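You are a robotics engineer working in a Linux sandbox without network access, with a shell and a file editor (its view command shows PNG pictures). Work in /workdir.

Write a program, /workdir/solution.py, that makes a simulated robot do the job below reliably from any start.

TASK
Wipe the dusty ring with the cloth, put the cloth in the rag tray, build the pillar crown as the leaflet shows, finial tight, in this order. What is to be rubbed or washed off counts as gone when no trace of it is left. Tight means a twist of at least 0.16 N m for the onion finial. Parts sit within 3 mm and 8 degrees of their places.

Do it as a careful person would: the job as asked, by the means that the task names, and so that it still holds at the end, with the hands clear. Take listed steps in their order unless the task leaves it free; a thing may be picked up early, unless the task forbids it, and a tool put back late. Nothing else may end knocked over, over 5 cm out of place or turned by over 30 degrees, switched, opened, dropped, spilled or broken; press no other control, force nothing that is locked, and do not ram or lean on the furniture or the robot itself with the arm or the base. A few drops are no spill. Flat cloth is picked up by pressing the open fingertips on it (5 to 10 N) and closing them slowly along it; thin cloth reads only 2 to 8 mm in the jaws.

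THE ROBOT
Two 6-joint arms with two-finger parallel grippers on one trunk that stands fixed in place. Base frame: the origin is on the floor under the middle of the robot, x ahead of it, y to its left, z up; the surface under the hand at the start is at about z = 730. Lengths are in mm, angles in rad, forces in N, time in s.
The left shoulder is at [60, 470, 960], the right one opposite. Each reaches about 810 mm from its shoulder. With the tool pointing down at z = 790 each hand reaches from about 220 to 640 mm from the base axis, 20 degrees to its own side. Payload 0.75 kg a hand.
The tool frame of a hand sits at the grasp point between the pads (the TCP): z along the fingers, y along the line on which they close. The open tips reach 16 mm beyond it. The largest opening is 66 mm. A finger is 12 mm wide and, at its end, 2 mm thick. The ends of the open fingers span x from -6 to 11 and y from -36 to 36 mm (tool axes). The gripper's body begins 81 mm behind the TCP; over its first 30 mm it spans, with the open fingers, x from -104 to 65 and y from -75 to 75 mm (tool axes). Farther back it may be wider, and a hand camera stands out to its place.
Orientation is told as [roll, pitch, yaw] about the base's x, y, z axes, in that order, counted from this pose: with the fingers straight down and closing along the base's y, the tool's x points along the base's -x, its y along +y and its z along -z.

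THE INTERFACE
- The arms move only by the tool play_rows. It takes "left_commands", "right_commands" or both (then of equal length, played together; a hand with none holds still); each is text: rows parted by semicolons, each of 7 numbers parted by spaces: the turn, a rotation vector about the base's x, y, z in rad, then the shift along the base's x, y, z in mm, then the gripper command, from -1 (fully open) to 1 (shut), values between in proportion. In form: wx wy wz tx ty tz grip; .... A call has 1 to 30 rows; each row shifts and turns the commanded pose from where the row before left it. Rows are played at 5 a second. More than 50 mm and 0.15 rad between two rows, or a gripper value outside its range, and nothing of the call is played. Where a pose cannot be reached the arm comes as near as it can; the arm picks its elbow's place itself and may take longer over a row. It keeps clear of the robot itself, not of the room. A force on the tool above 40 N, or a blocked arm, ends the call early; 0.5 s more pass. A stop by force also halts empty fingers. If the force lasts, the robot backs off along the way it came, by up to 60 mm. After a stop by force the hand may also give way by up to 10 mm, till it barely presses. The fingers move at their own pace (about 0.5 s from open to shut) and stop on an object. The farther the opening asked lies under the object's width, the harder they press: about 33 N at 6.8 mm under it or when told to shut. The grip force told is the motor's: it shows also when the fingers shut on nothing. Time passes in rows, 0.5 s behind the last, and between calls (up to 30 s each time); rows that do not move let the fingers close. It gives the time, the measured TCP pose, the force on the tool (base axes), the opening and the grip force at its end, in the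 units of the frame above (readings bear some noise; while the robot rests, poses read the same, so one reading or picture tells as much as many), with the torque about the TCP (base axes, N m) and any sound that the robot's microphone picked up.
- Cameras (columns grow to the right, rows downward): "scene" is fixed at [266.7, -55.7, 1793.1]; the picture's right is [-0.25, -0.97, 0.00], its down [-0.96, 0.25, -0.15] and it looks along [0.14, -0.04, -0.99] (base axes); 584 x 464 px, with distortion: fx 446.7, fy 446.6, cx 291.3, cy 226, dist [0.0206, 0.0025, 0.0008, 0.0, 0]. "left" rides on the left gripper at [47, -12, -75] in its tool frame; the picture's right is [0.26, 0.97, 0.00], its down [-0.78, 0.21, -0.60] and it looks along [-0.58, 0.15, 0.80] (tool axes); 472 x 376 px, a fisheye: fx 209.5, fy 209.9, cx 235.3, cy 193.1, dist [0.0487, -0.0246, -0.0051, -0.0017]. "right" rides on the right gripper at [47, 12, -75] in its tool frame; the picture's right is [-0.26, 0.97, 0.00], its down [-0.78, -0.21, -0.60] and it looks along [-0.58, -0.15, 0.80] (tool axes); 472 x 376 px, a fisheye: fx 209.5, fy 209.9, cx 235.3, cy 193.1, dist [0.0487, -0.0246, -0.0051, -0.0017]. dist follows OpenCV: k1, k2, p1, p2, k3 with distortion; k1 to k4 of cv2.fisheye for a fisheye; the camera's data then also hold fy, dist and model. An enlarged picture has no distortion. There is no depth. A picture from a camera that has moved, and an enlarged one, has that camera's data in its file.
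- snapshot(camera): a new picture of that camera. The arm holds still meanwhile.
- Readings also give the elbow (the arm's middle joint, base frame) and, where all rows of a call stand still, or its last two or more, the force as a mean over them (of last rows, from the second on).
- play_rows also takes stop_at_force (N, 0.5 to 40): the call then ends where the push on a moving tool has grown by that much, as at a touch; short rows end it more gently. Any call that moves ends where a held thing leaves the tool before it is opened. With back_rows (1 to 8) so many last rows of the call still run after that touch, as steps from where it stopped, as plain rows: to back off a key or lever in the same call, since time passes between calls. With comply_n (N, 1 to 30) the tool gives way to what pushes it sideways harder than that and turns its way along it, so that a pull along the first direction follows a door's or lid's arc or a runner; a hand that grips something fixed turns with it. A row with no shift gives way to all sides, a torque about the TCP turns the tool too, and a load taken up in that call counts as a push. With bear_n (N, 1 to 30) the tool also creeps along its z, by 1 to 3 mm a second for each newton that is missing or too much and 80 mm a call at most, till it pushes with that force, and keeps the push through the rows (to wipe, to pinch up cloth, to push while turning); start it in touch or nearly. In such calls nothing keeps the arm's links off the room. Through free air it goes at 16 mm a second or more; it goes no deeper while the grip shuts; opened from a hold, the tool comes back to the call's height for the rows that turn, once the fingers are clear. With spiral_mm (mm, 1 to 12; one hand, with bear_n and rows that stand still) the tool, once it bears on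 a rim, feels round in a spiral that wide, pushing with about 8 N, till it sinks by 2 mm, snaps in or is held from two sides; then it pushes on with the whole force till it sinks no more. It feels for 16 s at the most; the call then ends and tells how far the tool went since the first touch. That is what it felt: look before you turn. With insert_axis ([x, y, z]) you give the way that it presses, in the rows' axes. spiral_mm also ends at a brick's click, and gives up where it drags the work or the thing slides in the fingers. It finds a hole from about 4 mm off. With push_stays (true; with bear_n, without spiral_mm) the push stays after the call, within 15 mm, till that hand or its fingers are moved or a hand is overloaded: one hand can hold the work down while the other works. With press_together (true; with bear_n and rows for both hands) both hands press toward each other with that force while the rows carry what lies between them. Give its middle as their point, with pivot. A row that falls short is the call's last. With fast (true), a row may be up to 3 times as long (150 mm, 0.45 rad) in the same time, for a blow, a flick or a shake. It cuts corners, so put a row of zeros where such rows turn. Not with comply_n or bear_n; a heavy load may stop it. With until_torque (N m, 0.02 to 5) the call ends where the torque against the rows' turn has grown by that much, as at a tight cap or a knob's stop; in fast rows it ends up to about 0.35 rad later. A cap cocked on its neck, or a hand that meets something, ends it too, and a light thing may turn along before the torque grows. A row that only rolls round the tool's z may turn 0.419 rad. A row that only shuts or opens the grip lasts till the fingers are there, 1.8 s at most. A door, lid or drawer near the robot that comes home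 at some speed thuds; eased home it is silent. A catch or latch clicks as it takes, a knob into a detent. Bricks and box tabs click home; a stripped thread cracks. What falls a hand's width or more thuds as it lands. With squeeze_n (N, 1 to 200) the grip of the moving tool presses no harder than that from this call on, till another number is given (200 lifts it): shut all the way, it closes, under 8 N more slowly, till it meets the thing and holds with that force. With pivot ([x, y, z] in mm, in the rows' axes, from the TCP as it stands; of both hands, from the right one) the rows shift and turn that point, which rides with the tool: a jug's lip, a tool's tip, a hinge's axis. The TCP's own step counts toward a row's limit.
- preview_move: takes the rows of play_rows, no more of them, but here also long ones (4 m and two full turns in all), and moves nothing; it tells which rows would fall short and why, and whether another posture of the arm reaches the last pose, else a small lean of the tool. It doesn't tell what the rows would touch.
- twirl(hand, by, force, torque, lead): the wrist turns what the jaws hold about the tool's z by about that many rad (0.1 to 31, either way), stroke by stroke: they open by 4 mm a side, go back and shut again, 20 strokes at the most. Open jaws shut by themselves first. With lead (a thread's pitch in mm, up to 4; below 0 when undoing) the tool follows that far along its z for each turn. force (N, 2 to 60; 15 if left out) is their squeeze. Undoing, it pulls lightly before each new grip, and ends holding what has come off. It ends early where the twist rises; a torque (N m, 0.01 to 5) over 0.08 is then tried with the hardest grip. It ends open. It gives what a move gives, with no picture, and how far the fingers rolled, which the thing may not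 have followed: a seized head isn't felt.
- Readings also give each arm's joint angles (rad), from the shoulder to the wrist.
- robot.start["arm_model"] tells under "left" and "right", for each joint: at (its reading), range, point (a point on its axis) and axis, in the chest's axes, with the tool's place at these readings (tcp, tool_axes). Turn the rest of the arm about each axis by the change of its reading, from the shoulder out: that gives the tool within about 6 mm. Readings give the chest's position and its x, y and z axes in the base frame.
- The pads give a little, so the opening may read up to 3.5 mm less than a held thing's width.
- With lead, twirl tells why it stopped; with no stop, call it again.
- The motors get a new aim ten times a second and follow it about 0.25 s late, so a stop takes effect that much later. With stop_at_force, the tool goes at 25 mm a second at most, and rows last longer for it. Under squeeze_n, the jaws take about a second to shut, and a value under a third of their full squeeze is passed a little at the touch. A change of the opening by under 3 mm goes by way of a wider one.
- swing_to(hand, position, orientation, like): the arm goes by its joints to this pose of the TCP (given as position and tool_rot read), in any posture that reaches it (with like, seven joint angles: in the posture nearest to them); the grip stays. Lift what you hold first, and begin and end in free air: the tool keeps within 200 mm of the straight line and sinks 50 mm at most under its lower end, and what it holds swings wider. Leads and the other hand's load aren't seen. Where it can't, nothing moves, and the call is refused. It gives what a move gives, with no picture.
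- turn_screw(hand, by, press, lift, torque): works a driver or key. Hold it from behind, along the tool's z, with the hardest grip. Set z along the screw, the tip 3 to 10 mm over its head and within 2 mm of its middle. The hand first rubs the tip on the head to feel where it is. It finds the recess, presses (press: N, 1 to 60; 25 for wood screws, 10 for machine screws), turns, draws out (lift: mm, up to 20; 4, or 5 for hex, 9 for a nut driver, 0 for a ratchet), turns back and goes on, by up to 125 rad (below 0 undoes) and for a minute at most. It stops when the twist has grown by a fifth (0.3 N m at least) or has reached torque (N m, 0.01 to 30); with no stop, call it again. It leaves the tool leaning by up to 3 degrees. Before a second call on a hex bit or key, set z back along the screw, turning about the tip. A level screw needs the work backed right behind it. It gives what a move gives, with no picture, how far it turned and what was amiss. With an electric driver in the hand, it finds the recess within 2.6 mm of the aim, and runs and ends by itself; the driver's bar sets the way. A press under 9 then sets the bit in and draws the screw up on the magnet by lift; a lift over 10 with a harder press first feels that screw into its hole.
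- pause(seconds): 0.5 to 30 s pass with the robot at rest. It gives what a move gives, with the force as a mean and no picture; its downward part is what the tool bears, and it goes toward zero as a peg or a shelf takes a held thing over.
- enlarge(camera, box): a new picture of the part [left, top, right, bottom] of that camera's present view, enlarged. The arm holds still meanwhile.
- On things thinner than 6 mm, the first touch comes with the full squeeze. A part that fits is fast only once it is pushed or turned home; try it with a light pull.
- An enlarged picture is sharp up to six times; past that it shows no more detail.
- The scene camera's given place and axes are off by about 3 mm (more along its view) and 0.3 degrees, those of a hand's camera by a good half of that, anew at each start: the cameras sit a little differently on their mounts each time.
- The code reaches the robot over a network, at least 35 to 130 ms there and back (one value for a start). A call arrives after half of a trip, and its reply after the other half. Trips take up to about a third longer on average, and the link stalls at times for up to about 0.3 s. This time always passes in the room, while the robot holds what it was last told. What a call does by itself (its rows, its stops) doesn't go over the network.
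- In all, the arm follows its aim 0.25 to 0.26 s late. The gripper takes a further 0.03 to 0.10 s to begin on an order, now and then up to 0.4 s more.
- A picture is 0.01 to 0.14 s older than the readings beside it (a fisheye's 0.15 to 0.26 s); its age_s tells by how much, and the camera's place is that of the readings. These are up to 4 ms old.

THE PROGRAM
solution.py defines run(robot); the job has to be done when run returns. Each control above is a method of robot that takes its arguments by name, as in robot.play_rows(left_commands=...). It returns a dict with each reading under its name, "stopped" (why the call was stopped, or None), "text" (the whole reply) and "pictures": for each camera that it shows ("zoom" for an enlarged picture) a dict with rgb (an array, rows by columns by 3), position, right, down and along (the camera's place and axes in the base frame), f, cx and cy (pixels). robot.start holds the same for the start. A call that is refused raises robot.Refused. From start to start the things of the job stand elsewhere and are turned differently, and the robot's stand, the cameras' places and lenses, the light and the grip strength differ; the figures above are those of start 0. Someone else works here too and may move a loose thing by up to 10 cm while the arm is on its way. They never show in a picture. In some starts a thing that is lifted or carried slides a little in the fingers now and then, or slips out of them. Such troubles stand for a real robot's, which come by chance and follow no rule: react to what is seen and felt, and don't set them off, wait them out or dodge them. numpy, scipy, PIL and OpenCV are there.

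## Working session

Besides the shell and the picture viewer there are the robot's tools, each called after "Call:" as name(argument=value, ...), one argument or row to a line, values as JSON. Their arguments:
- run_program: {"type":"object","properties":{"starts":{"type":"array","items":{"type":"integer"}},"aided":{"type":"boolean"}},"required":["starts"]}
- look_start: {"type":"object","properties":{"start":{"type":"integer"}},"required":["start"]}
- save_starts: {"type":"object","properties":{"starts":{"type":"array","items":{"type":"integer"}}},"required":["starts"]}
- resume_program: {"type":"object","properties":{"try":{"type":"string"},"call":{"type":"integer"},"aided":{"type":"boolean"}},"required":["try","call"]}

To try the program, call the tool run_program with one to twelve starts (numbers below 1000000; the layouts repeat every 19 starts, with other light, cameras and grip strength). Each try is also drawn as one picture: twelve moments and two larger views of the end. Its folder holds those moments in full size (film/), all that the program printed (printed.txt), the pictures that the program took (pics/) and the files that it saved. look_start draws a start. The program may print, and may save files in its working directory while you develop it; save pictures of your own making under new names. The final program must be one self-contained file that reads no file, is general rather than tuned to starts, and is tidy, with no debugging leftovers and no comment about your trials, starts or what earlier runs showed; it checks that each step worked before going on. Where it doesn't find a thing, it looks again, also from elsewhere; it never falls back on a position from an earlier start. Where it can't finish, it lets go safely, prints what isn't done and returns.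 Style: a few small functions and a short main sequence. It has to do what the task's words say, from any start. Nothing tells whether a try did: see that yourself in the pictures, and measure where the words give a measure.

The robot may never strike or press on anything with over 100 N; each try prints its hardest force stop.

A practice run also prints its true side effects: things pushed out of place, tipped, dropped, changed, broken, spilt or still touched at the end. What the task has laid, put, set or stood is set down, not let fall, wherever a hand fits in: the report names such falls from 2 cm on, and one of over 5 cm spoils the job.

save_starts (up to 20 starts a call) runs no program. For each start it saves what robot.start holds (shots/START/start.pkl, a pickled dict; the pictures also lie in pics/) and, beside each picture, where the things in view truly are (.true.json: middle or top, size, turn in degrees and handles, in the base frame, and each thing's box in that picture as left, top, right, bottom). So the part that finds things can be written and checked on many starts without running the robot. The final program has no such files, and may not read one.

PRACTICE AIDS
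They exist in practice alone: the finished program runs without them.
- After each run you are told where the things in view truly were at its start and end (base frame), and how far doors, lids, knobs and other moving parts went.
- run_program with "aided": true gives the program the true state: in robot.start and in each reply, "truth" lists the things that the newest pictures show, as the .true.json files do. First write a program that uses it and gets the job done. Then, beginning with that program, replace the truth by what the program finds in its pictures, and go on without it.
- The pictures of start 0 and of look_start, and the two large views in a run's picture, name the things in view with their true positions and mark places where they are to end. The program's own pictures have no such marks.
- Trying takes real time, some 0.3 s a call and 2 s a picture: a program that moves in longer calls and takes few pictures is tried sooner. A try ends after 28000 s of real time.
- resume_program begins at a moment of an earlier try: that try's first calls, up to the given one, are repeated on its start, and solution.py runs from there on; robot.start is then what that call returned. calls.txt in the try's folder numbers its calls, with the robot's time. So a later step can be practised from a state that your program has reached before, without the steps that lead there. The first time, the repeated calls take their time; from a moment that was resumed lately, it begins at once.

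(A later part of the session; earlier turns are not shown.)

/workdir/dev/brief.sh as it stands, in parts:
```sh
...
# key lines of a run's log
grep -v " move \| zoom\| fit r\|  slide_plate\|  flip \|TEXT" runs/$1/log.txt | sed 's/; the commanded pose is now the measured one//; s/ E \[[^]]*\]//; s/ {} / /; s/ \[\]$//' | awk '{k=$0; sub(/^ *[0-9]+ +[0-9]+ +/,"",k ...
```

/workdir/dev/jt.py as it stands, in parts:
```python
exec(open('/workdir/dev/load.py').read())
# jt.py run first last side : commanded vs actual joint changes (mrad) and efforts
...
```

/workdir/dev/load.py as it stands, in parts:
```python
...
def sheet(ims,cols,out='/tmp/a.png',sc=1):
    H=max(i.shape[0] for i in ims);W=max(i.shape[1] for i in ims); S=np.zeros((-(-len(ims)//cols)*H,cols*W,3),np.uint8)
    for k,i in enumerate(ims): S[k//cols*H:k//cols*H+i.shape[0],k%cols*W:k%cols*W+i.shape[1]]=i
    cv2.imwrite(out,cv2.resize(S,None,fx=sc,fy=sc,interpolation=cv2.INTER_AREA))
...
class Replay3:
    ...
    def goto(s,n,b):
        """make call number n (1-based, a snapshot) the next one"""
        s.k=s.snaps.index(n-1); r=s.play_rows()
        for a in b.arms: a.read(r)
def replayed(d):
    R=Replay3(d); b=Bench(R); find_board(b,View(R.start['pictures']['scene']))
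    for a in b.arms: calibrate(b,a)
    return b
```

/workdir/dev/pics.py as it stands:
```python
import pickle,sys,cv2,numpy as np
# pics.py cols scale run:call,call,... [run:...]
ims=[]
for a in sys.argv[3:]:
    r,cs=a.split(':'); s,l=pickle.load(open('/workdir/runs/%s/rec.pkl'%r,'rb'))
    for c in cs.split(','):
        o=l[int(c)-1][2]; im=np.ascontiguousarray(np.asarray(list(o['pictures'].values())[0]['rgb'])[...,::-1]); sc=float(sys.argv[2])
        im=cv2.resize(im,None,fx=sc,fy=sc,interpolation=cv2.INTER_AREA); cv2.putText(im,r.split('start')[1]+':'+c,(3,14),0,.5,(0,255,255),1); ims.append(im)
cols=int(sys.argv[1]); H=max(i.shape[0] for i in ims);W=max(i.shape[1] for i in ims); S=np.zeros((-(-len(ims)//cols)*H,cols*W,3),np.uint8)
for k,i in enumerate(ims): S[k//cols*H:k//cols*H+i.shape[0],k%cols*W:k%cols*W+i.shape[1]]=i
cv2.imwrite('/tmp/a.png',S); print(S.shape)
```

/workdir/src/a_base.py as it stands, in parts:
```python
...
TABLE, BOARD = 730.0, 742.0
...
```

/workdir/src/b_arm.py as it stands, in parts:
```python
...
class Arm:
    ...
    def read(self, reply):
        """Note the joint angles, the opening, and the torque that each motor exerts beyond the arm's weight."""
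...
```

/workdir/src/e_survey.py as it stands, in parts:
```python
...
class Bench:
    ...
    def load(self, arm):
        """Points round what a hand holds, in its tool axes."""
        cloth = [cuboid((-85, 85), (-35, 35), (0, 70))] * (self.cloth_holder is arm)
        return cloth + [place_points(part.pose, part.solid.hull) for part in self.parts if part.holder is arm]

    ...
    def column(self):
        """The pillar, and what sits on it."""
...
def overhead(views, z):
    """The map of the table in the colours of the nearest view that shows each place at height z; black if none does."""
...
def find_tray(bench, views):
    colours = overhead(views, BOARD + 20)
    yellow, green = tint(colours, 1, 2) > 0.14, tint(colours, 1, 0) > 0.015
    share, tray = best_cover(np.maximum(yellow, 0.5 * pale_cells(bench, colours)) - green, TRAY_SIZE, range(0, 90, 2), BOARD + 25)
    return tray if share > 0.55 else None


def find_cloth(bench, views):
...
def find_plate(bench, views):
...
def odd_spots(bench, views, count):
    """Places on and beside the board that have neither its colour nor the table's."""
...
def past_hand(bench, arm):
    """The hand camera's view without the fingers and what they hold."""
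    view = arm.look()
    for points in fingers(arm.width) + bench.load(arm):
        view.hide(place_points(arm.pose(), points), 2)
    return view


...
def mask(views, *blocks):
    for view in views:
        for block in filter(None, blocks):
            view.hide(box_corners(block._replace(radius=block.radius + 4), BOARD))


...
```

Call:
run_program(
  starts=[0,1,3,4,5,7,8,9,11,13,14,17],
  aided=true,
)

```text
start 0: the program ran to its end; ended at 1073 s after 488 calls; force stops 0; side effects: none; picture: runs/044_start0/film.png
truly, at the start (base frame, mm): cloth middle [552.0, -411.0, 741.0]; dusty ring middle [403.0, 56.0, 754.0], turned -9.0 degrees; rag tray top [383.0, -180.0, 746.0], turned -90.0 degrees; pillar plate middle [568.0, 40.0, 816.0], turned -23.0 degrees; brass band middle [362.0, -63.0, 750.0], turned -113.0 degrees; ribbed globe middle [467.0, 287.0, 764.0], turned -10.0 degrees; brass band middle [330.0, 9.0, 750.0], turned 115.0 degrees; bright ring middle [565.0, 178.0, 754.0], turned 52.0 degrees; onion finial middle [582.0, -251.0, 775.0], turned 90.0 degrees; rag tray middle [383.0, -180.0, 754.0], turned -90.0 degrees; green job board middle [463.0, 10.0, 736.0], turned -90.0 degrees
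truly, at the end (base frame, mm): cloth middle [552.0, -411.0, 741.0]; dusty ring middle [415.0, -15.0, 754.0], turned -118.0 degrees; rag tray top [383.0, -180.0, 746.0], turned -90.0 degrees; pillar plate middle [568.0, 40.0, 816.0], turned -23.0 degrees; brass band middle [615.0, 259.0, 750.0], turned -69.0 degrees; ribbed globe middle [515.0, 236.0, 764.0], turned 18.0 degrees; brass band middle [330.0, 9.0, 750.0], turned 115.0 degrees; bright ring middle [565.0, 178.0, 754.0], turned 52.0 degrees; onion finial middle [437.0, 160.0, 775.0], turned 158.0 degrees; rag tray middle [383.0, -180.0, 754.0], turned -90.0 degrees; green job board middle [463.0, 10.0, 736.0], turned -90.0 degrees
[('globe', 3), ('first ', 2), ('finial', 3), ('dusty ', 2), ('bright', 'no grasp')]

start 1: the program ran to its end; ended at 1192 s after 464 calls; force stops 0; side effects: none; picture: runs/044_start1/film.png
truly, at the start (base frame, mm): cloth middle [552.0, -311.0, 741.0]; dusty ring middle [464.0, 176.0, 754.0], turned 95.0 degrees; rag tray top [378.0, 15.0, 746.0], turned -4.0 degrees; pillar plate middle [551.0, 28.0, 816.0], turned 97.0 degrees; brass band middle [560.0, 327.0, 750.0], turned 74.0 degrees; ribbed globe middle [500.0, 256.0, 764.0], turned -20.0 degrees; brass band middle [632.0, 139.0, 750.0], turned -1.0 degrees; bright ring middle [477.0, 368.0, 754.0], turned 162.0 degrees; onion finial middle [590.0, -121.0, 775.0], turned 128.0 degrees; rag tray middle [378.0, 15.0, 754.0], turned -4.0 degrees; green job board middle [463.0, 109.0, 736.0], turned -90.0 degrees
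truly, at the end (base frame, mm): cloth middle [552.0, -311.0, 741.0]; dusty ring middle [515.0, 234.0, 754.0], turned -48.0 degrees; rag tray top [378.0, 15.0, 746.0], turned -4.0 degrees; pillar plate middle [551.0, 28.0, 816.0], turned 97.0 degrees; brass band middle [358.0, 147.0, 760.0], turned -126.0 degrees; ribbed globe middle [616.0, 232.0, 764.0], turned 143.0 degrees; brass band middle [633.0, 138.0, 750.0], turned -1.0 degrees; bright ring middle [477.0, 368.0, 754.0], turned 162.0 degrees; onion finial middle [546.0, -48.0, 763.0], turned -5.0 degrees; green job board middle [464.0, 109.0, 736.0], turned -90.0 degrees; rag tray middle [378.0, 15.0, 754.0], turned -4.0 degrees; leaflet middle [812.0, 93.0, 863.0], turned -94.0 degrees
[('globe', 2), ('first ', 0), ('finial', 0), ('dusty ', 2)]

start 3: the program ran to its end; ended at 940 s after 447 calls; force stops 0; side effects: none; picture: runs/044_start3/film.png
truly, at the start (base frame, mm): cloth middle [552.0, -411.0, 741.0]; dusty ring middle [417.0, -51.0, 754.0], turned -76.0 degrees; rag tray top [383.0, -180.0, 746.0], turned -90.0 degrees; pillar plate middle [598.0, -131.0, 816.0], turned 94.0 degrees; brass band middle [313.0, 121.0, 750.0], turned 9.0 degrees; ribbed globe middle [578.0, 172.0, 764.0], turned -170.0 degrees; brass band middle [446.0, 130.0, 750.0], turned 90.0 degrees; bright ring middle [625.0, 90.0, 754.0], turned 78.0 degrees; onion finial middle [532.0, -245.0, 775.0], turned -16.0 degrees; rag tray middle [383.0, -180.0, 754.0], turned -90.0 degrees
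truly, at the end (base frame, mm): cloth middle [552.0, -411.0, 741.0]; dusty ring middle [465.0, 7.0, 754.0], turned 14.0 degrees; rag tray top [383.0, -180.0, 746.0], turned -90.0 degrees; pillar plate middle [598.0, -131.0, 816.0], turned 94.0 degrees; brass band middle [314.0, 61.0, 750.0], turned -2.0 degrees; ribbed globe middle [688.0, 95.0, 753.0], turned -137.0 degrees; brass band middle [441.0, 134.0, 750.0], turned 100.0 degrees; bright ring middle [637.0, 27.0, 764.0], turned -81.0 degrees; onion finial middle [362.0, 237.0, 775.0], turned 34.0 degrees; rag tray middle [383.0, -180.0, 754.0], turned -90.0 degrees; green job board middle [463.0, 10.0, 736.0], turned -90.0 degrees
[('globe', 0), ('first ', 2), ('finial', 2), ('dusty ', 2), ('bright', 0)]

start 4: the program ran to its end; ended at 1021 s after 477 calls; force stops 0; side effects: crown vase is still touched; picture: runs/044_start4/film.png
truly, at the start (base frame, mm): cloth middle [502.0, -311.0, 741.0]; dusty ring middle [431.0, 264.0, 754.0], turned -17.0 degrees; rag tray top [333.0, -80.0, 746.0], turned -90.0 degrees; pillar plate middle [503.0, 80.0, 816.0], turned -90.0 degrees; brass band middle [400.0, 136.0, 750.0], turned 57.0 degrees; ribbed globe middle [327.0, 145.0, 764.0], turned -154.0 degrees; brass band middle [561.0, 302.0, 750.0], turned 165.0 degrees; bright ring middle [347.0, 318.0, 754.0], turned -165.0 degrees; onion finial middle [563.0, -113.0, 775.0], turned -12.0 degrees; rag tray middle [333.0, -80.0, 754.0], turned -90.0 degrees; green job board middle [413.0, 110.0, 736.0], turned -90.0 degrees
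truly, at the end (base frame, mm): cloth middle [502.0, -311.0, 741.0]; dusty ring middle [565.0, 234.0, 754.0], turned 33.0 degrees; rag tray top [334.0, -80.0, 746.0], turned -90.0 degrees; pillar plate middle [504.0, 80.0, 816.0], turned -90.0 degrees; brass band middle [392.0, 135.0, 750.0], turned 67.0 degrees; ribbed globe middle [199.0, 157.0, 765.0], turned -167.0 degrees; brass band middle [562.0, 338.0, 750.0], turned 68.0 degrees; bright ring middle [467.0, 285.0, 754.0], turned 63.0 degrees; onion finial middle [571.0, -204.0, 749.0], turned 152.0 degrees; green job board middle [414.0, 110.0, 736.0], turned -90.0 degrees; leaflet middle [766.0, 132.0, 863.0], turned -92.0 degrees; rag tray middle [334.0, -80.0, 754.0], turned -90.0 degrees
[('globe', 0), ('first ', 2), ('finial', 0), ('dusty ', 2), ('bright', 2)]

start 5: the program ran to its end; ended at 1055 s after 508 calls; force stops 0; side effects: crown vase on the floor; picture: runs/044_start5/film.png
truly, at the start (base frame, mm): cloth middle [552.0, -311.0, 741.0]; dusty ring middle [558.0, 65.0, 754.0], turned -15.0 degrees; rag tray top [451.0, -90.0, 746.0], turned -81.0 degrees; pillar plate middle [574.0, 216.0, 816.0], turned -95.0 degrees; brass band middle [303.0, 80.0, 750.0], turned -56.0 degrees; ribbed globe middle [404.0, 175.0, 764.0], turned -178.0 degrees; brass band middle [545.0, 338.0, 750.0], turned 72.0 degrees; bright ring middle [332.0, 272.0, 754.0], turned 61.0 degrees; onion finial middle [608.0, -55.0, 775.0], turned -97.0 degrees; green job board middle [457.0, 84.0, 736.0], turned -90.0 degrees; rag tray middle [451.0, -90.0, 754.0], turned -81.0 degrees
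truly, at the end (base frame, mm): cloth middle [552.0, -311.0, 741.0]; dusty ring middle [458.0, 257.0, 754.0], turned 125.0 degrees; rag tray top [450.0, -90.0, 746.0], turned -80.0 degrees; pillar plate middle [574.0, 215.0, 816.0], turned -95.0 degrees; brass band middle [485.0, 131.0, 750.0], turned 124.0 degrees; ribbed globe middle [-1279.0, 783.0, 22.0], turned -5.0 degrees; brass band middle [548.0, 338.0, 750.0], turned 81.0 degrees; bright ring middle [359.0, 284.0, 754.0], turned 40.0 degrees; onion finial middle [356.0, 109.0, 775.0], turned -28.0 degrees; green job board middle [457.0, 84.0, 736.0], turned -90.0 degrees; rag tray middle [450.0, -90.0, 754.0], turned -80.0 degrees; leaflet middle [791.0, 123.0, 863.0], turned -95.0 degrees
[('globe', 0), ('first ', 2), ('finial', 2), ('dusty ', 3), ('bright', 2)]

start 7: the program ran to its end; ended at 891 s after 380 calls; force stops 0; side effects: none; picture: runs/044_start7/film.png
truly, at the start (base frame, mm): cloth middle [552.0, -411.0, 741.0]; dusty ring middle [436.0, 12.0, 754.0], turned 29.0 degrees; rag tray top [383.0, -180.0, 746.0], turned -90.0 degrees; pillar plate middle [554.0, -110.0, 816.0], turned -98.0 degrees; brass band middle [348.0, 161.0, 750.0], turned 152.0 degrees; ribbed globe middle [611.0, 95.0, 764.0], turned -55.0 degrees; brass band middle [457.0, 119.0, 750.0], turned 143.0 degrees; bright ring middle [546.0, 224.0, 754.0], turned -122.0 degrees; onion finial middle [349.0, -46.0, 775.0], turned 5.0 degrees; rag tray middle [383.0, -180.0, 754.0], turned -90.0 degrees; green job board middle [463.0, 10.0, 736.0], turned -90.0 degrees
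truly, at the end (base frame, mm): cloth middle [552.0, -411.0, 741.0]; dusty ring middle [439.0, 12.0, 754.0], turned 28.0 degrees; rag tray top [383.0, -180.0, 746.0], turned -90.0 degrees; pillar plate middle [554.0, -110.0, 816.0], turned -98.0 degrees; brass band middle [347.0, 159.0, 750.0], turned 152.0 degrees; ribbed globe middle [677.0, 95.0, 765.0], turned -72.0 degrees; brass band middle [514.0, 158.0, 750.0], turned -88.0 degrees; bright ring middle [614.0, 233.0, 754.0], turned 63.0 degrees; onion finial middle [386.0, 28.0, 762.0], turned -46.0 degrees; leaflet middle [788.0, 98.0, 863.0], turned -87.0 degrees; green job board middle [463.0, 10.0, 736.0], turned -90.0 degrees
[('globe', 0), ('first ', 2), ('finial', 0), ('dusty ', 'no grasp'), ('bright', 2)]

start 8: the program ran to its end; ended at 1006 s after 413 calls; force stops 0; side effects: crown vase on the floor; picture: runs/044_start8/film.png
truly, at the start (base frame, mm): cloth middle [552.0, -261.0, 741.0]; dusty ring middle [368.0, 187.0, 754.0], turned 60.0 degrees; rag tray top [365.0, 45.0, 746.0], turned 88.0 degrees; pillar plate middle [554.0, 134.0, 816.0], turned -143.0 degrees; brass band middle [574.0, 276.0, 750.0], turned -102.0 degrees; ribbed globe middle [330.0, 283.0, 764.0], turned 112.0 degrees; brass band middle [394.0, 363.0, 750.0], turned 112.0 degrees; bright ring middle [529.0, 389.0, 754.0], turned -159.0 degrees; onion finial middle [512.0, -89.0, 775.0], turned 0.0 degrees; rag tray middle [365.0, 45.0, 754.0], turned 88.0 degrees; green job board middle [455.0, 155.0, 736.0], turned -90.0 degrees
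truly, at the end (base frame, mm): cloth middle [552.0, -261.0, 741.0]; dusty ring middle [432.0, 279.0, 754.0], turned -43.0 degrees; rag tray top [365.0, 43.0, 746.0], turned 89.0 degrees; pillar plate middle [554.0, 134.0, 816.0], turned -143.0 degrees; brass band middle [577.0, 275.0, 750.0], turned -99.0 degrees; ribbed globe middle [212.0, 235.0, 27.0], turned 101.0 degrees; brass band middle [483.0, 330.0, 750.0], turned 91.0 degrees; bright ring middle [530.0, 380.0, 754.0], turned -159.0 degrees; onion finial middle [476.0, -80.0, 762.0], turned 41.0 degrees; green job board middle [455.0, 155.0, 736.0], turned -90.0 degrees; leaflet middle [829.0, 140.0, 863.0], turned -87.0 degrees; rag tray middle [365.0, 43.0, 754.0], turned 89.0 degrees
[('globe', 0), ('first ', 2), ('finial', 0), ('dusty ', 2), ('bright', 2)]

start 9: the program ran to its end; ended at 1035 s after 489 calls; force stops 0; side effects: none; picture: runs/044_start9/film.png
truly, at the start (base frame, mm): cloth middle [552.0, -411.0, 741.0]; dusty ring middle [363.0, 237.0, 754.0], turned 70.0 degrees; rag tray top [366.0, -118.0, 746.0], turned -180.0 degrees; pillar plate middle [569.0, -79.0, 816.0], turned -114.0 degrees; brass band middle [642.0, 217.0, 750.0], turned -159.0 degrees; ribbed globe middle [488.0, 274.0, 764.0], turned -179.0 degrees; brass band middle [532.0, 65.0, 750.0], turned 177.0 degrees; bright ring middle [378.0, 107.0, 754.0], turned -24.0 degrees; onion finial middle [520.0, -221.0, 775.0], turned 159.0 degrees; rag tray middle [366.0, -118.0, 754.0], turned -180.0 degrees; green job board middle [457.0, 16.0, 736.0], turned -91.0 degrees
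truly, at the end (base frame, mm): cloth middle [552.0, -411.0, 741.0]; dusty ring middle [333.0, 239.0, 754.0], turned 66.0 degrees; rag tray top [366.0, -118.0, 746.0], turned -180.0 degrees; pillar plate middle [569.0, -79.0, 816.0], turned -114.0 degrees; brass band middle [508.0, 266.0, 750.0], turned -31.0 degrees; ribbed globe middle [584.0, 165.0, 764.0], turned -40.0 degrees; brass band middle [532.0, 65.0, 750.0], turned 177.0 degrees; bright ring middle [408.0, 115.0, 754.0], turned -24.0 degrees; onion finial middle [456.0, 215.0, 775.0], turned 40.0 degrees; green job board middle [457.0, 16.0, 736.0], turned -91.0 degrees; rag tray middle [366.0, -118.0, 754.0], turned -180.0 degrees; leaflet middle [806.0, 30.0, 863.0], turned -90.0 degrees
[('globe', 2), ('first ', 2), ('finial', 2), ('dusty ', 2), ('bright', 2)]

start 11: the program ran to its end; ended at 920 s after 456 calls; force stops 0; side effects: none; picture: runs/044_start11/film.png
truly, at the start (base frame, mm): cloth middle [552.0, -411.0, 741.0]; dusty ring middle [384.0, -21.0, 754.0], turned -133.0 degrees; rag tray top [376.0, -164.0, 746.0], turned -91.0 degrees; pillar plate middle [558.0, -24.0, 816.0], turned -148.0 degrees; brass band middle [337.0, 74.0, 750.0], turned -104.0 degrees; ribbed globe middle [576.0, 222.0, 764.0], turned -166.0 degrees; brass band middle [449.0, 279.0, 750.0], turned 101.0 degrees; bright ring middle [453.0, 111.0, 754.0], turned -78.0 degrees; onion finial middle [621.0, -220.0, 775.0], turned 100.0 degrees; rag tray middle [376.0, -164.0, 754.0], turned -91.0 degrees; green job board middle [460.0, 25.0, 736.0], turned -91.0 degrees
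truly, at the end (base frame, mm): cloth middle [552.0, -411.0, 741.0]; dusty ring middle [410.0, -3.0, 754.0], turned 11.0 degrees; rag tray top [376.0, -165.0, 746.0], turned -92.0 degrees; pillar plate middle [558.0, -24.0, 816.0], turned -148.0 degrees; brass band middle [614.0, 221.0, 750.0], turned -75.0 degrees; ribbed globe middle [1049.0, 185.0, 757.0], turned -108.0 degrees; brass band middle [451.0, 274.0, 750.0], turned 101.0 degrees; bright ring middle [475.0, 61.0, 764.0], turned -28.0 degrees; onion finial middle [310.0, 178.0, 775.0], turned -157.0 degrees; rag tray middle [376.0, -165.0, 754.0], turned -92.0 degrees; green job board middle [460.0, 25.0, 736.0], turned -91.0 degrees
[('globe', 0), ('first ', 2), ('finial', 2), ('dusty ', 2), ('bright', 0)]

start 13: the program ran to its end; ended at 878 s after 417 calls; force stops 0; side effects: none; picture: runs/044_start13/film.png
truly, at the start (base frame, mm): cloth middle [552.0, -311.0, 741.0]; dusty ring middle [439.0, 101.0, 754.0], turned -68.0 degrees; rag tray top [390.0, -51.0, 746.0], turned 5.0 degrees; pillar plate middle [596.0, 143.0, 816.0], turned 88.0 degrees; brass band middle [466.0, 236.0, 750.0], turned 60.0 degrees; ribbed globe middle [627.0, 321.0, 764.0], turned -75.0 degrees; brass band middle [388.0, 343.0, 750.0], turned -2.0 degrees; bright ring middle [315.0, 256.0, 754.0], turned -137.0 degrees; onion finial middle [616.0, -111.0, 775.0], turned 71.0 degrees; rag tray middle [390.0, -51.0, 754.0], turned 5.0 degrees; green job board middle [461.0, 117.0, 736.0], turned -91.0 degrees
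truly, at the end (base frame, mm): cloth middle [552.0, -311.0, 741.0]; dusty ring middle [489.0, 191.0, 754.0], turned 101.0 degrees; rag tray top [390.0, -51.0, 746.0], turned 5.0 degrees; pillar plate middle [596.0, 143.0, 816.0], turned 88.0 degrees; brass band middle [515.0, 291.0, 750.0], turned -100.0 degrees; ribbed globe middle [616.0, 342.0, 764.0], turned -163.0 degrees; brass band middle [372.0, 361.0, 750.0], turned 135.0 degrees; bright ring middle [413.0, 169.0, 754.0], turned -157.0 degrees; onion finial middle [745.0, -139.0, 750.0], turned -19.0 degrees; green job board middle [461.0, 117.0, 736.0], turned -91.0 degrees; rag tray middle [390.0, -51.0, 754.0], turned 5.0 degrees; leaflet middle [824.0, 98.0, 863.0], turned -77.0 degrees
[('globe', 2), ('first ', 2), ('finial', 0), ('dusty ', 2), ('bright', 2)]

start 14: the program ran to its end; ended at 943 s after 436 calls; force stops 0; side effects: none; picture: runs/044_start14/film.png
truly, at the start (base frame, mm): cloth middle [502.0, -261.0, 741.0]; dusty ring middle [470.0, 262.0, 754.0], turned 160.0 degrees; rag tray top [333.0, -30.0, 746.0], turned -90.0 degrees; pillar plate middle [473.0, 144.0, 816.0], turned 83.0 degrees; brass band middle [333.0, 110.0, 750.0], turned -20.0 degrees; ribbed globe middle [447.0, 425.0, 764.0], turned 32.0 degrees; brass band middle [342.0, 305.0, 750.0], turned -70.0 degrees; bright ring middle [549.0, 397.0, 754.0], turned 154.0 degrees; onion finial middle [592.0, 229.0, 775.0], turned -90.0 degrees; rag tray middle [333.0, -30.0, 754.0], turned -90.0 degrees; green job board middle [413.0, 160.0, 736.0], turned -90.0 degrees
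truly, at the end (base frame, mm): cloth middle [502.0, -261.0, 741.0]; dusty ring middle [542.0, 191.0, 761.0], turned 64.0 degrees; rag tray top [333.0, -30.0, 746.0], turned -90.0 degrees; pillar plate middle [473.0, 144.0, 816.0], turned 82.0 degrees; brass band middle [289.0, 112.0, 750.0], turned 7.0 degrees; ribbed globe middle [366.0, 275.0, 769.0], turned -2.0 degrees; brass band middle [337.0, 309.0, 750.0], turned -72.0 degrees; bright ring middle [490.0, 365.0, 754.0], turned -42.0 degrees; onion finial middle [412.0, 339.0, 775.0], turned 82.0 degrees; green job board middle [413.0, 160.0, 736.0], turned -90.0 degrees; leaflet middle [779.0, 143.0, 863.0], turned -90.0 degrees; rag tray middle [333.0, -30.0, 754.0], turned -90.0 degrees
[('globe', 0), ('first ', 2), ('finial', 2), ('dusty ', 0), ('bright', 2)]

start 17: the program ran to its end; ended at 1026 s after 455 calls; force stops 0; side effects: none; picture: runs/044_start17/film.png
truly, at the start (base frame, mm): cloth middle [552.0, -361.0, 741.0]; dusty ring middle [367.0, 278.0, 754.0], turned 90.0 degrees; rag tray top [384.0, -90.0, 746.0], turned -96.0 degrees; pillar plate middle [599.0, 107.0, 816.0], turned -93.0 degrees; brass band middle [474.0, 328.0, 750.0], turned -28.0 degrees; ribbed globe middle [602.0, 273.0, 764.0], turned 138.0 degrees; brass band middle [418.0, 86.0, 750.0], turned -20.0 degrees; bright ring middle [335.0, 39.0, 754.0], turned -171.0 degrees; onion finial middle [606.0, -120.0, 775.0], turned -173.0 degrees; rag tray middle [384.0, -90.0, 754.0], turned -96.0 degrees; green job board middle [463.0, 60.0, 736.0], turned -90.0 degrees
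truly, at the end (base frame, mm): cloth middle [552.0, -361.0, 741.0]; dusty ring middle [615.0, 284.0, 754.0], turned 145.0 degrees; rag tray top [384.0, -90.0, 746.0], turned -96.0 degrees; pillar plate middle [599.0, 107.0, 816.0], turned -93.0 degrees; brass band middle [474.0, 328.0, 750.0], turned -28.0 degrees; ribbed globe middle [516.0, 235.0, 764.0], turned -19.0 degrees; brass band middle [346.0, 75.0, 760.0], turned 14.0 degrees; bright ring middle [358.0, 35.0, 754.0], turned -156.0 degrees; onion finial middle [436.0, 163.0, 775.0], turned -92.0 degrees; green job board middle [463.0, 60.0, 736.0], turned -90.0 degrees; rag tray middle [384.0, -90.0, 754.0], turned -96.0 degrees; leaflet middle [815.0, 63.0, 863.0], turned -98.0 degrees
[('globe', 2), ('first ', 0), ('finial', 2), ('dusty ', 2), ('bright', 0)]
```

```bash
cd /workdir; for s in 0 1 3 4 5 7 8 9 11 13 14 17; do echo "== $s"; grep "DROP\|AFTER\|RETRY\|FETCHED\|Error" runs/044_start$s/log.txt | sed 's/array(//g; s/\.0,/,/g; s/\.0\]/]/g; s/  */ /g' | cut -d' ' -f2,4- | grep -v "slipped out" | cut -c1-150; done
```

```text
== 0
54 DROP globe h 143 tilt 2 [481.5 291.8 922. ]
102 AFTER globe ([500.2, 300.5, 769.1]), 77) True true [([436, 239, 764], 0)]
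104 RETRY the globe is not where it was
128 AFTER globe ([448.2, 241.1, 764. ]), 0) True true [([436, 239, 764], 0)]
138 FETCHED globe True [([438, 236, 793], 1)]
157 DROP first band h 138 tilt 8 [375.1 -63.5 905.2]
205 AFTER first band ([369.7, -65.3, 750. ]), 0) True true [([358, -65, 750], 0), ([330, 9, 750], 0)]
215 FETCHED first band True [([359, -67, 783], 0), ([330, 9, 750], 0)]
235 DROP finial h 130 tilt 4 [ 590.3 -254.9 916.3]
283 AFTER finial ([ 564.7, -239.9, 775.5]), 0) True true [([552, -241, 775], 0)]
292 RETRY stopped in row 6 (right hand): the held thing left the tool; the commanded pose is now the measured one
316 AFTER finial ([ 583.8, -236.5, 775.5]), 0) True true [([572, -237, 775], 0)]
345 FETCHED finial True [([314, 87, 810], 1)]
401 DROP dusty ring h 99 tilt 7 [411.2 58.2 863. ]
449 AFTER dusty ring ([414.1, 55.5, 754. ]), 0) True true [([402, 55, 754], 0)]
459 FETCHED dusty ring True [([403, 55, 785], 0)]
== 1
57 DROP globe h 139 tilt 9 [492.9 245.8 917.1]
105 AFTER globe ([329.6, 350.4, 764. ]), 0) True true [([331, 358, 764], 0)]
116 FETCHED globe True [([332, 356, 794], 0)]
136 DROP first band h 140 tilt 48 [557.8 317.3 915.4]
184 AFTER first band ([301.2, -29. , 760.3]), 90) True true [([358, 147, 760], 90), ([633, 138, 750], 0)]
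184 RETRY no way to move the first band
208 AFTER first band ([300.9, -30.5, 760.2]), 89) True true [([358, 147, 760], 90), ([633, 138, 750], 0)]
208 RETRY no way to move the first band
220 DROP finial h 140 tilt 32 [ 586.2 -128.3 925. ]
305 AFTER finial ([319.5, -36.5, 775.5]), 0) True true [([546, -48, 763], 98)]
305 RETRY no way to move the finial
346 AFTER finial ([543. , -56.6, 764.7]), 100) True true [([546, -48, 763], 98)]
346 RETRY no way to move the finial
359 DROP dusty ring h 140 tilt 41 [464.9 168.3 910.8]
445 AFTER dusty ring ([425.1, 230. , 754. ]), 0) False true [([427, 238, 754], 180)]
456 FETCHED dusty ring False [([431, 236, 787], 179)]
== 3
54 DROP globe h 140 tilt 59 [579. 177.1 917.2]
122 AFTER globe None True true [([688, 97, 754], 7)]
135 DROP first band h 109 tilt 7 [449.7 131.8 874.9]
181 AFTER first band ([315. , 120.7, 750. ]), 0) True true [([313, 121, 750], 0), ([441, 134, 750], 0)]
191 FETCHED first band True [([317, 117, 780], 0), ([441, 134, 750], 0)]
212 DROP finial h 46 tilt 1 [ 531.9 -248.6 831.8]
258 AFTER finial ([ 532.9, -245.5, 775.5]), 0) True true [([530, -246, 775], 0)]
286 FETCHED finial True [([315, -15, 806], 0)]
305 DROP dusty ring h 146 tilt 7 [419.8 -48.9 909.4]
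351 AFTER dusty ring ([423.5, -50.7, 754. ]), 0) True true [([422, -51, 754], 0)]
362 FETCHED dusty ring True [([424, -52, 782], 0)]
381 DROP bright ring h 140 tilt 49 [626.3 94.7 906.7]
447 AFTER bright ring None False true [([637, 27, 764], 111)]
== 4
86 DROP globe h 140 tilt 52 [348.6 134.5 916.3]
141 AFTER globe None True true [([199, 157, 765], 72)]
154 DROP first band h 140 tilt 57 [568.4 294.6 907.5]
196 AFTER first band ([410.9, 131.3, 750. ]), 0) True true [([400, 136, 750], 0), ([561, 338, 750], 0)]
206 FETCHED first band True [([400, 135, 781], 1), ([561, 338, 750], 0)]
226 DROP finial h 140 tilt 62 [ 572.1 -118.9 934.2]
289 AFTER finial None True true [([571, -204, 749], 121)]
336 DROP dusty ring h 140 tilt 40 [452.2 260.1 903.8]
382 AFTER dusty ring ([387. , 252.4, 754. ]), 0) False true [([378, 257, 754], 180)]
392 FETCHED dusty ring False [([378, 255, 784], 179)]
411 DROP bright ring h 116 tilt 11 [356.8 304.3 880.7]
458 AFTER bright ring ([344.3, 309. , 754. ]), 0) False true [([334, 313, 754], 0)]
469 FETCHED bright ring False [([342, 310, 787], 2)]
== 5
54 DROP globe h 94 tilt 11 [402.4 174.8 872. ]
116 AFTER globe None True true {}
129 DROP first band h 150 tilt 5 [551. 348. 921.7]
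181 AFTER first band ([304.6, 87. , 750. ]), 0) True true [([303, 80, 750], 0), ([548, 338, 750], 0)]
194 FETCHED first band True [([306, 77, 783], 1), ([548, 338, 750], 0)]
215 DROP finial h 92 tilt 3 [607.2 -50.7 870. ]
263 AFTER finial ([608.2, -46.8, 775.5]), 0) True true [([607, -54, 775], 0)]
291 FETCHED finial True [([309, 83, 809], 0)]
310 DROP dusty ring h 140 tilt 56 [558.3 71.6 909.3]
356 AFTER dusty ring ([566.3, 8.9, 754. ]), 0) False true [([564, 2, 754], 180)]
379 RETRY the dusty ring is not where it was
399 AFTER dusty ring ([397.4, 42.8, 754. ]), 0) False true [([395, 36, 754], 180)]
427 FETCHED dusty ring False [([455, 307, 787], 180)]
446 DROP bright ring h 76 tilt 6 [332.1 294. 842.1]
491 AFTER bright ring ([327.1, 302.1, 754. ]), 0) False true [([324, 294, 754], 0)]
501 FETCHED bright ring False [([324, 292, 784], 1)]
== 7
54 DROP globe h 140 tilt 50 [609. 89.1 917.1]
116 AFTER globe None True true [([677, 95, 765], 145)]
129 DROP first band h 121 tilt 0 [348.1 151.2 887.8]
175 AFTER first band ([461.8, 113.4, 750. ]), 0) True true [([347, 159, 750], 0), ([457, 119, 750], 0)]
185 FETCHED first band True [([347, 159, 750], 0), ([459, 119, 782], 0)]
205 DROP finial h 139 tilt 3 [348.2 -51.1 924.2]
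251 AFTER finial ([390.2, 23.1, 762.8]), 103) True true [([386, 28, 762], 102)]
251 RETRY no way to move the finial
274 AFTER finial ([390.2, 23.1, 763.1]), 103) True true [([386, 28, 762], 102)]
274 RETRY no way to move the finial
313 DROP bright ring h 140 tilt 33 [551.5 220.6 907.6]
362 AFTER bright ring ([444.8, 161.7, 754. ]), 0) True true [([442, 167, 754], 180)]
373 FETCHED bright ring True [([447, 165, 785], 180)]
== 8
52 DROP globe h 140 tilt 72 [336.5 284.6 917.9]
106 AFTER globe None True true [([212, 235, 27], 69)]
119 DROP first band h 114 tilt 2 [576.1 279.7 882.9]
162 AFTER first band ([393.7, 365. , 750. ]), 0) True true [([577, 275, 750], 0), ([394, 363, 750], 0)]
172 FETCHED first band True [([577, 275, 750], 0), ([397, 360, 783], 1)]
192 DROP finial h 140 tilt 61 [509.8 -86.8 931.5]
235 AFTER finial ([476.6, -78.3, 762.1]), 101) True true [([476, -80, 762], 102)]
235 RETRY no way to move the finial
256 AFTER finial ([476.2, -78.2, 762.4]), 101) True true [([476, -80, 762], 102)]
256 RETRY no way to move the finial
270 DROP dusty ring h 71 tilt 6 [374.8 186.5 838.8]
316 AFTER dusty ring ([372.5, 187.5, 754. ]), 0) True true [([371, 186, 754], 0)]
328 FETCHED dusty ring True [([376, 181, 787], 1)]
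348 DROP bright ring h 43 tilt 1 [529.8 386.1 811.8]
395 AFTER bright ring ([532.7, 390.4, 754. ]), 0) False true [([532, 388, 754], 0)]
406 FETCHED bright ring False [([536, 387, 787], 1)]
== 9
78 DROP globe h 69 tilt 2 [439.5 193.7 847.5]
126 AFTER globe ([440. , 193.4, 764. ]), 0) True true [([436, 190, 764], 0)]
136 FETCHED globe True [([438, 188, 796], 1)]
156 DROP first band h 140 tilt 59 [645.4 224.1 911.5]
204 AFTER first band ([566.7, 8.4, 761.1]), 90) True true [([564, 6, 760], 90), ([532, 65, 750], 0)]
232 FETCHED first band True [([509, 267, 783], 179), ([532, 65, 750], 0)]
252 DROP finial h 140 tilt 53 [ 520. -215.2 922.9]
300 AFTER finial ([ 506.7, -247.2, 775.5]), 0) True true [([506, -249, 775], 0)]
328 FETCHED finial True [([335, 41, 809], 0)]
347 DROP dusty ring h 148 tilt 4 [362.1 237.4 911. ]
395 AFTER dusty ring ([333.9, 256. , 754. ]), 0) True true [([330, 252, 754], 0)]
405 FETCHED dusty ring True [([329, 250, 785], 1)]
424 DROP bright ring h 62 tilt 1 [376.4 105.9 826. ]
472 AFTER bright ring ([381.9, 108.8, 754. ]), 0) False true [([379, 105, 754], 0)]
482 FETCHED bright ring False [([381, 104, 786], 1)]
== 11
54 DROP globe h 140 tilt 62 [575.2 228.5 919.4]
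115 AFTER globe None True true [([1049, 185, 757], 90)]
151 DROP first band h 37 tilt 2 [452.4 274.4 805.3]
197 AFTER first band ([337.6, 10.7, 750. ]), 0) True true [([332, 10, 750], 0), ([451, 274, 750], 0)]
207 FETCHED first band True [([333, 9, 783], 1), ([451, 274, 750], 0)]
227 DROP finial h 72 tilt 3 [ 619.9 -215.4 853.8]
273 AFTER finial ([ 624.3, -247. , 775.5]), 0) True true [([619, -250, 775], 0)]
301 FETCHED finial True [([337, 76, 805], 0)]
320 DROP dusty ring h 140 tilt 47 [386.3 -21. 910.8]
365 AFTER dusty ring ([466.4, -50.4, 754. ]), 0) False true [([462, -53, 754], 180)]
376 FETCHED dusty ring False [([463, -53, 787], 179)]
395 DROP bright ring h 140 tilt 52 [454. 109.9 912.5]
456 AFTER bright ring None False true [([475, 61, 764], 111)]
== 13
52 DROP globe h 78 tilt 4 [622. 321. 849.4]
102 AFTER globe ([568.8, 487.1, 752. ]), 0) True true [([569, 482, 752], 0)]
112 FETCHED globe True [([569, 482, 782], 0)]
132 DROP first band h 140 tilt 67 [397. 348.5 904.2]
179 AFTER first band ([466.8, 239.3, 750. ]), 0) True true [([466, 236, 750], 0), ([372, 361, 750], 0)]
189 FETCHED first band True [([469, 234, 782], 1), ([372, 361, 750], 0)]
210 DROP finial h 140 tilt 79 [ 616.7 -114.2 927.5]
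267 AFTER finial None True true [([745, -139, 750], 109)]
280 DROP dusty ring h 43 tilt 0 [441.7 104.9 804.4]
325 AFTER dusty ring ([441.4, 100.9, 754. ]), 0) True true [([440, 99, 754], 0)]
335 FETCHED dusty ring True [([443, 97, 786], 1)]
355 DROP bright ring h 122 tilt 1 [314.5 250.3 883.4]
400 AFTER bright ring ([316.1, 256.7, 754. ]), 0) False true [([314, 254, 754], 0)]
410 FETCHED bright ring False [([315, 253, 783], 0)]
== 14
54 DROP globe h 140 tilt 77 [443.5 430.9 918.3]
117 AFTER globe None True true [([436, 302, 769], 48)]
130 DROP first band h 140 tilt 49 [332.4 108.9 907.1]
176 AFTER first band ([269.2, 170.3, 750. ]), 0) True true [([276, 173, 750], 180), ([342, 305, 750], 0)]
187 FETCHED first band True [([278, 171, 783], 179), ([342, 305, 750], 0)]
207 DROP finial h 98 tilt 7 [581.4 225.9 885.3]
253 AFTER finial ([581.5, 266.1, 775.5]), 0) True true [([588, 266, 775], 0)]
280 FETCHED finial True [([510, 335, 807], 0)]
299 DROP dusty ring h 140 tilt 33 [463.8 260.3 911.1]
361 AFTER dusty ring None True true [([542, 191, 761], 153)]
374 DROP bright ring h 89 tilt 2 [543.9 401.8 855.2]
418 AFTER bright ring ([544.6, 397.6, 754. ]), 0) False true [([553, 397, 754], 0)]
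428 FETCHED bright ring False [([553, 396, 786], 1)]
== 17
54 DROP globe h 38 tilt 1 [603.8 279.7 811.9]
102 AFTER globe ([556.6, 275.4, 764. ]), 0) True true [([553, 272, 764], 0)]
112 FETCHED globe True [([551, 272, 793], 1)]
132 DROP first band h 140 tilt 41 [425. 87.3 914. ]
194 AFTER first band None True true [([474, 328, 750], 0), ([346, 75, 760], 90)]
207 DROP finial h 61 tilt 1 [ 607.1 -122.4 845.7]
253 AFTER finial ([ 611. , -117.1, 775.5]), 0) True true [([608, -119, 775], 0)]
282 FETCHED finial True [([315, 111, 807], 0)]
301 DROP dusty ring h 128 tilt 10 [373.2 280.1 898.7]
347 AFTER dusty ring ([385.6, 264.2, 754. ]), 0) True true [([382, 264, 754], 0)]
357 FETCHED dusty ring True [([386, 263, 785], 1)]
376 DROP bright ring h 80 tilt 5 [339.6 37.4 849.9]
421 AFTER bright ring ([360.6, 36.4, 754. ]), 0) False true [([358, 35, 754], 0)]
426 RETRY the bright ring is not where it was
449 AFTER bright ring ([361. , 36.6, 754. ]), 0) False true [([358, 35, 754], 0)]
455 RETRY the bright ring is not where it was
```

```bash
cd /workdir && awk '$1>=419' runs/044_start17/log.txt | cut -c1-170; echo; awk '$1>=356 && $1<=380' runs/044_start5/log.txt | cut -c1-170; echo; grep -h -A2 "inspect" runs/044_start*/log.txt | grep "fit r" | awk '{print $4,$5}' | sort | awk '{a[$1]=a[$1]" "$2} END{for(k in a) print k,a[k]}'; python3 dev/pics.py 3 1 044_start17:421,423,426 044_start1:$(python3 - <<'E'
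import pickle
s,l=pickle.load(open('/workdir/runs/044_start1/rec.pkl','rb'))
print(','.join([str(i+1) for i,x in enumerate(l) if x[0]=='snapshot' and 160<i<184][:3]))
E
)
```

```text
 421   938     fit r24h24 q0.10 [366.1  37.  741.4] moved [ 1.3 -2.2 -0.6] lean [-1.6 -0.9] vs true [ 7.7  1.8 -0.6] tilt 0
 421   938     fit r24h24 q0.46 [360.6  36.4 741.1] moved [-4.1 -2.8 -0.9] lean [-0.7  0.9] vs true [ 2.5  1.6 -0.9] tilt 0
 421   938 AFTER bright ring (array([360.6,  36.4, 754. ]), 0) False true [([358.0, 35.0, 754.0], 0)]
 421   938 pick bright ring cost 4.1 left tilt 41 az -100
 424   954   fit r24h24 q0.23 [361.3  33.4 743.4] moved [ 0.7 -3.   1.4] lean [-0. -0.] vs true [ 3.3 -1.6  1.4] tilt 0
 425   956   move l [362.   37.3 797.2] err [ 0.6  1.6 -0.8] calls 1 E [ 0.5  2.4 -1.3  0.1 -0.3  0.1] w 65.6
 426   956   fit r24h24 q0.18 [361.   35.  744.2] moved [-0.3  1.6  0.8] lean [0.1 0.2] vs true [3.1 0.1 2.2] tilt 0
 426   956   TROUBLE the bright ring is not where it was
 426   956 RETRY the bright ring is not where it was
 426   956 take_stock
 432   971   move l [363.   37.2 940. ] err [-0.3  1.6  0.4] calls 1 E [-0.3 -4.  -2.1 -0.   0.3 -0. ] w 65.6
 433   976   survey
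 446   979   inspect bright ring
 449  1006     fit r24h24 q0.12 [368.4  37.  741.5] moved [ 7.5 -0.4 -0.5] lean [-2.   2.3] vs true [10.   2.5 -0.6] tilt 0
 449  1006     fit r24h24 q0.47 [361.   36.6 740.9] moved [ 0.  -0.8 -1.1] lean [-0.5 -0.1] vs true [ 2.9  1.6 -1.1] tilt 0
 449  1006 AFTER bright ring (array([361. ,  36.6, 754. ]), 0) False true [([358.0, 35.0, 754.0], 0)]
 449  1006 pick bright ring cost 4.3 left tilt 41 az -100
 453  1023   fit r24h24 q0.23 [361.   34.7 744. ] moved [ 0.  -1.9  2. ] lean [-0.1 -0. ] vs true [ 3.  -0.3  2. ] tilt 0
 454  1026   move l [361.7  38.6 797.8] err [ 1.4  1.1 -1. ] calls 1 E [ 0.4  2.6 -0.8  0.1 -0.3  0.1] w 65.4
 455  1026   fit r24h24 q0.18 [361.   34.1 744.2] moved [ 0.  -0.6  0.2] lean [-0.1  0.5] vs true [ 3.  -0.8  2.2] tilt 0
 455  1026   TROUBLE the bright ring is not where it was
 455  1026 RETRY the bright ring is not where it was
 455  1026 end; real 2297 s

 356   761     fit r30h24 q0.18 [558.9  11.2 742.4] moved [-8.3  3.4  0.4] lean [-0.3  0.1] vs true [-5.2  9.2  0.4] tilt 180
 356   761     fit r30h24 q0.45 [566.3   8.9 741.6] moved [-0.9  1.1 -0.4] lean [1.1 1.5] vs true [ 2.5  7.2 -0.4] tilt 180
 356   761 AFTER dusty ring (array([566.3,   8.9, 754. ]), 0) False true [([564.0, 2.0, 754.0], 180)]
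 356   761 relay dusty ring
 356   761   pick dusty ring cost 7.9 right tilt 35 az 30
 361   789     fit r30h24 q0.37 [566.6   8.8 742.9] moved [ 0.3 -0.   0.9] lean [0.7 0.1] vs true [2.7 6.8 0.9] tilt 180
 362   792     move r [564.5   7.4 807.1] err [-0.   1.5  1.4] calls 1 E [-0.1  2.2 -1.3 -0.   0.4  0. ] w 65.8
 363   792     fit r30h24 q0.34 [566.2   8.6 743.6] moved [-0.4 -0.2  0.8] lean [1.  0.1] vs true [2.4 6.7 1.6] tilt 180
 364   792      zoom q0.34 [565.6   8.7 745.2] moved [-0.6  0.1  1.6] lean [ 0.2 -0.1] vs true [1.7 6.7 3.2] tilt 180
 365   795     move r [563.3   7.2 775.4] err [-0.6 -0.9 -4.2] calls 1 E [-0.2  3.   1.8 -0.  -0.4 -0. ] w 65.8
 367   798     move r [562.6   5.6 798.8] err [-0.   1.5 -0.5] calls 1 E [-0.2 -5.5 -0.4  0.   0.4  0. ] w 58.8
 368   798     fit r30h24 q0.36 [566.3   9.4 774.3] moved [0.4 0.2 1.9] lean [-0.3 -0.1] vs true [1.2 6.4 2.3] tilt 180
 369   798      zoom q0.27 [566.2   9.6 774.7] moved [-0.1  0.2  0.5] lean [-0.2 -0.4] vs true [1.2 6.5 2.7] tilt 180
 369   798   set_down dusty ring [333.3  40.6   0. ]
 371   805     fit r30h24 q0.47 [333.1  39.1 768.6] moved [ 0.4  0.3 -1. ] lean [0.  0.3] vs true [2.1 6.2 1.6] tilt 180
 372   805      zoom q0.35 [332.8  38.3 769.5] moved [-0.3 -0.8  0.9] lean [0.1 0.8] vs true [1.8 5.5 2.5] tilt 180
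 373   809     move r [334.9  36.9 770.8] err [ 1.3 -0.2  1.2] calls 1 E [ 0.   2.5  0.1  0.1 -0.4  0. ] w 58.8
 374   811     press 3.0 {} went [ 0.2  1.5 -3.9] E [ 0.1  4.1  0.1 -0.1 -0.2 -0.1] w 58.8 []
 376   815     move r [336.4  38.3 817.1] err [ 0.2 -0.3 -6.5] calls 1 E [-0.4 -4.6  0.3 -0.1  0.5 -0. ] w 66.1
 376   815 pick dusty ring cost 3.3 left tilt 41 az 10
 379   829   fit r30h24 q-0.14 [345.7  33.5 744.2] moved [12.3 -7.1  2.2] lean [0.1 0.1] vs true [-49.3  -2.5   2.2] tilt 180
 379   829   TROUBLE the dusty ring is not where it was
 379   829 RETRY the dusty ring is not where it was
 379   829 take_stock

r30h24  q0.18 q0.20 q0.23 q0.24 q0.24 q0.24 q0.25 q0.25 q0.25 q0.26 q0.27 q0.32 q0.38 q0.42 q0.45 q0.46 q0.52 q0.53 q0.53 q0.53 q0.53 q0.54 q0.54 q0.56
r24h24  q0.09 q0.10 q0.11 q0.11 q0.12 q0.12 q0.12 q0.17 q0.21 q0.26 q0.35 q0.36 q0.38 q0.38 q0.40 q0.41 q0.46 q0.47
r28h44  q-0.01 q0.26 q0.30 q0.34 q0.36 q0.37 q0.39
r26h67  q0.06 q0.13 q0.15 q0.28 q0.29 q0.29 q0.30 q0.30 q0.31 q0.36 q0.37 q0.38 q0.38 q0.39 q0.40 q0.40 q0.40 q0.41 q0.42
r18h16  q0.04 q0.05 q0.06 q0.43 q0.46 q0.47 q0.48 q0.48 q0.50 q0.50 q0.50 q0.51 q0.52 q0.54Traceback (most recent call last):
  File "/workdir/dev/pics.py", line 7, in <module>
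    o=l[int(c)-1][2]; im=np.ascontiguousarray(np.asarray(list(o['pictures'].values())[0]['rgb'])[...,::-1]); sc=float(sys.argv[2])
                                                         ~~~~~~~~~~~~~~~~~~~~~~~~~~~~^^^
IndexError: list index out of range
```

View /tmp/a.png

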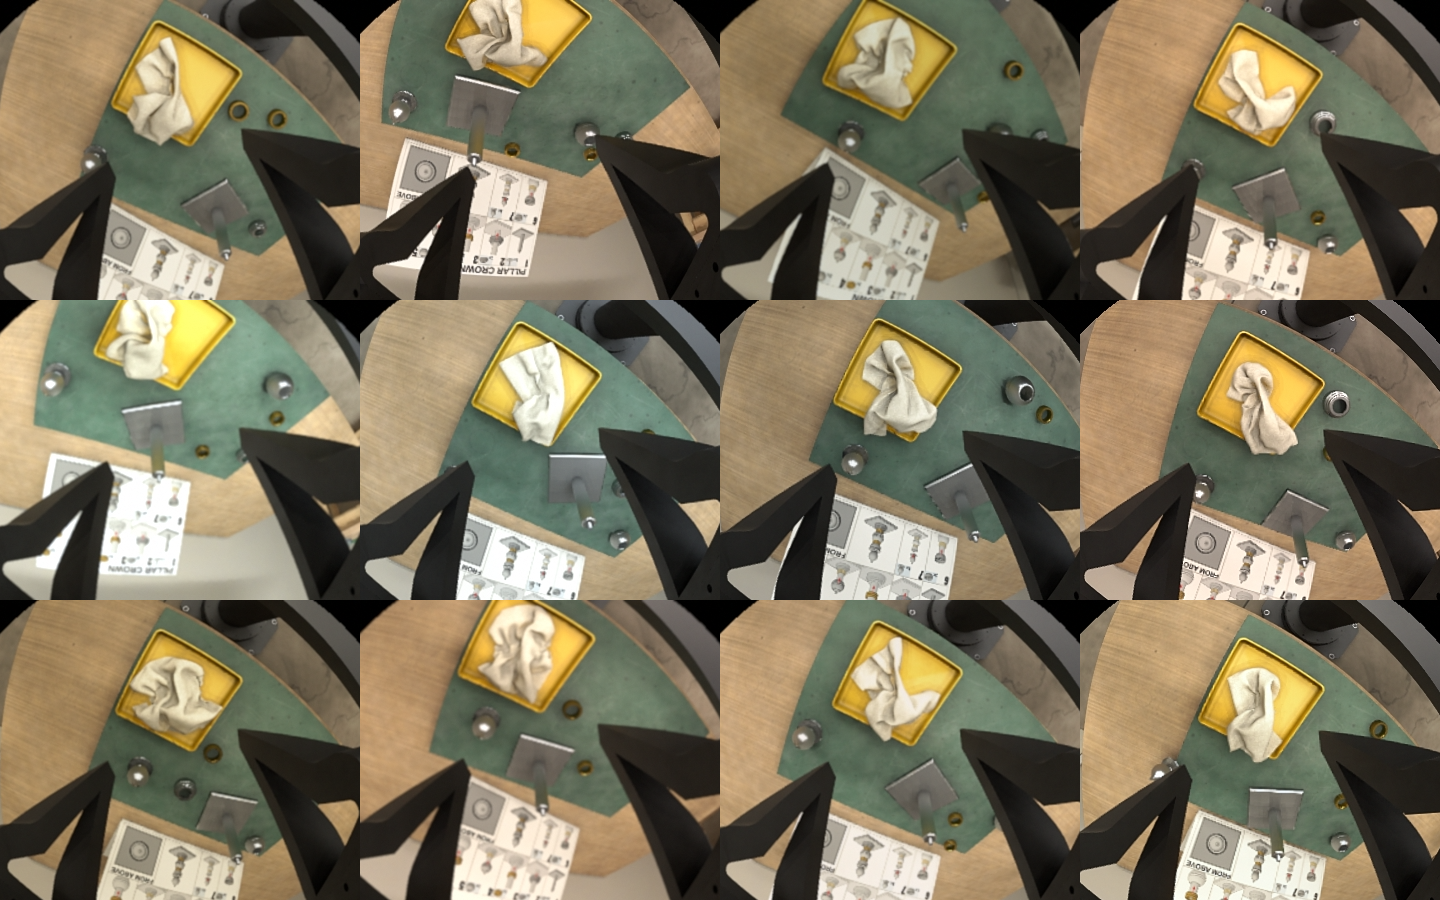

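```bash
cd /workdir && cat > /tmp/sv.py <<'E'
exec(open('/workdir/dev/load.py').read())
import re
def at(run,after,lost):
    d='runs/'+run; b=replayed(d); R=b.robot
    sn=[i+1 for i in R.snaps if i+1>after][:2]; views=[]
    for n,a in zip(sn,b.arms):
        R.goto(n,b); views.append(past_hand(b,a))
    tray,cloth=find_tray(b,views),find_cloth(b,views); print(run,sn,'tray',tray and (tray.centre,tray.yaw))
    mask(views,tray,cloth); b.plate=find_plate(b,views); mask(views,b.plate,*b.column())
    print(' spots',[tuple(s[:2].astype(int).tolist()) for s in odd_spots(b,views,9)])
    return b,views
ims=[]
for run,after in (('044_start1',160),('044_start17',150)):
    L=open('runs/%s/log.txt'%run).read().split('\n'); n=next(int(l.split()[0]) for l in L if ' survey' in l and int(l.split()[0])>after-10)
    b,views=at(run,n,1)
    ims.append(np.uint8(np.clip(overhead(views,BOARD+15),0,255))[::-1,::-1,::-1][20:,60:-100])
    ims.append(views[0].rgb[...,::-1].astype(np.uint8))
sheet([cv2.resize(i,None,fx=1.5,fy=1.5) for i in ims],2)
E
python3 /tmp/sv.py
```

```text
044_start1 [170, 171] tray (array([377.5,   7.5,   0. ]), np.float64(0.0))
 spots [(620, 230), (590, -130), (455, 167), (472, 360), (620, 135), (357, 137), (627, 360), (557, 362), (292, -35)]
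044_start17 [166, 167] tray (array([387.5, -87.5,   0. ]), np.float64(1.4660765716752369))
 spots [(610, -117), (525, 242), (367, 275), (345, 65), (475, 327), (642, -212), (632, 325), (550, 327)]
```

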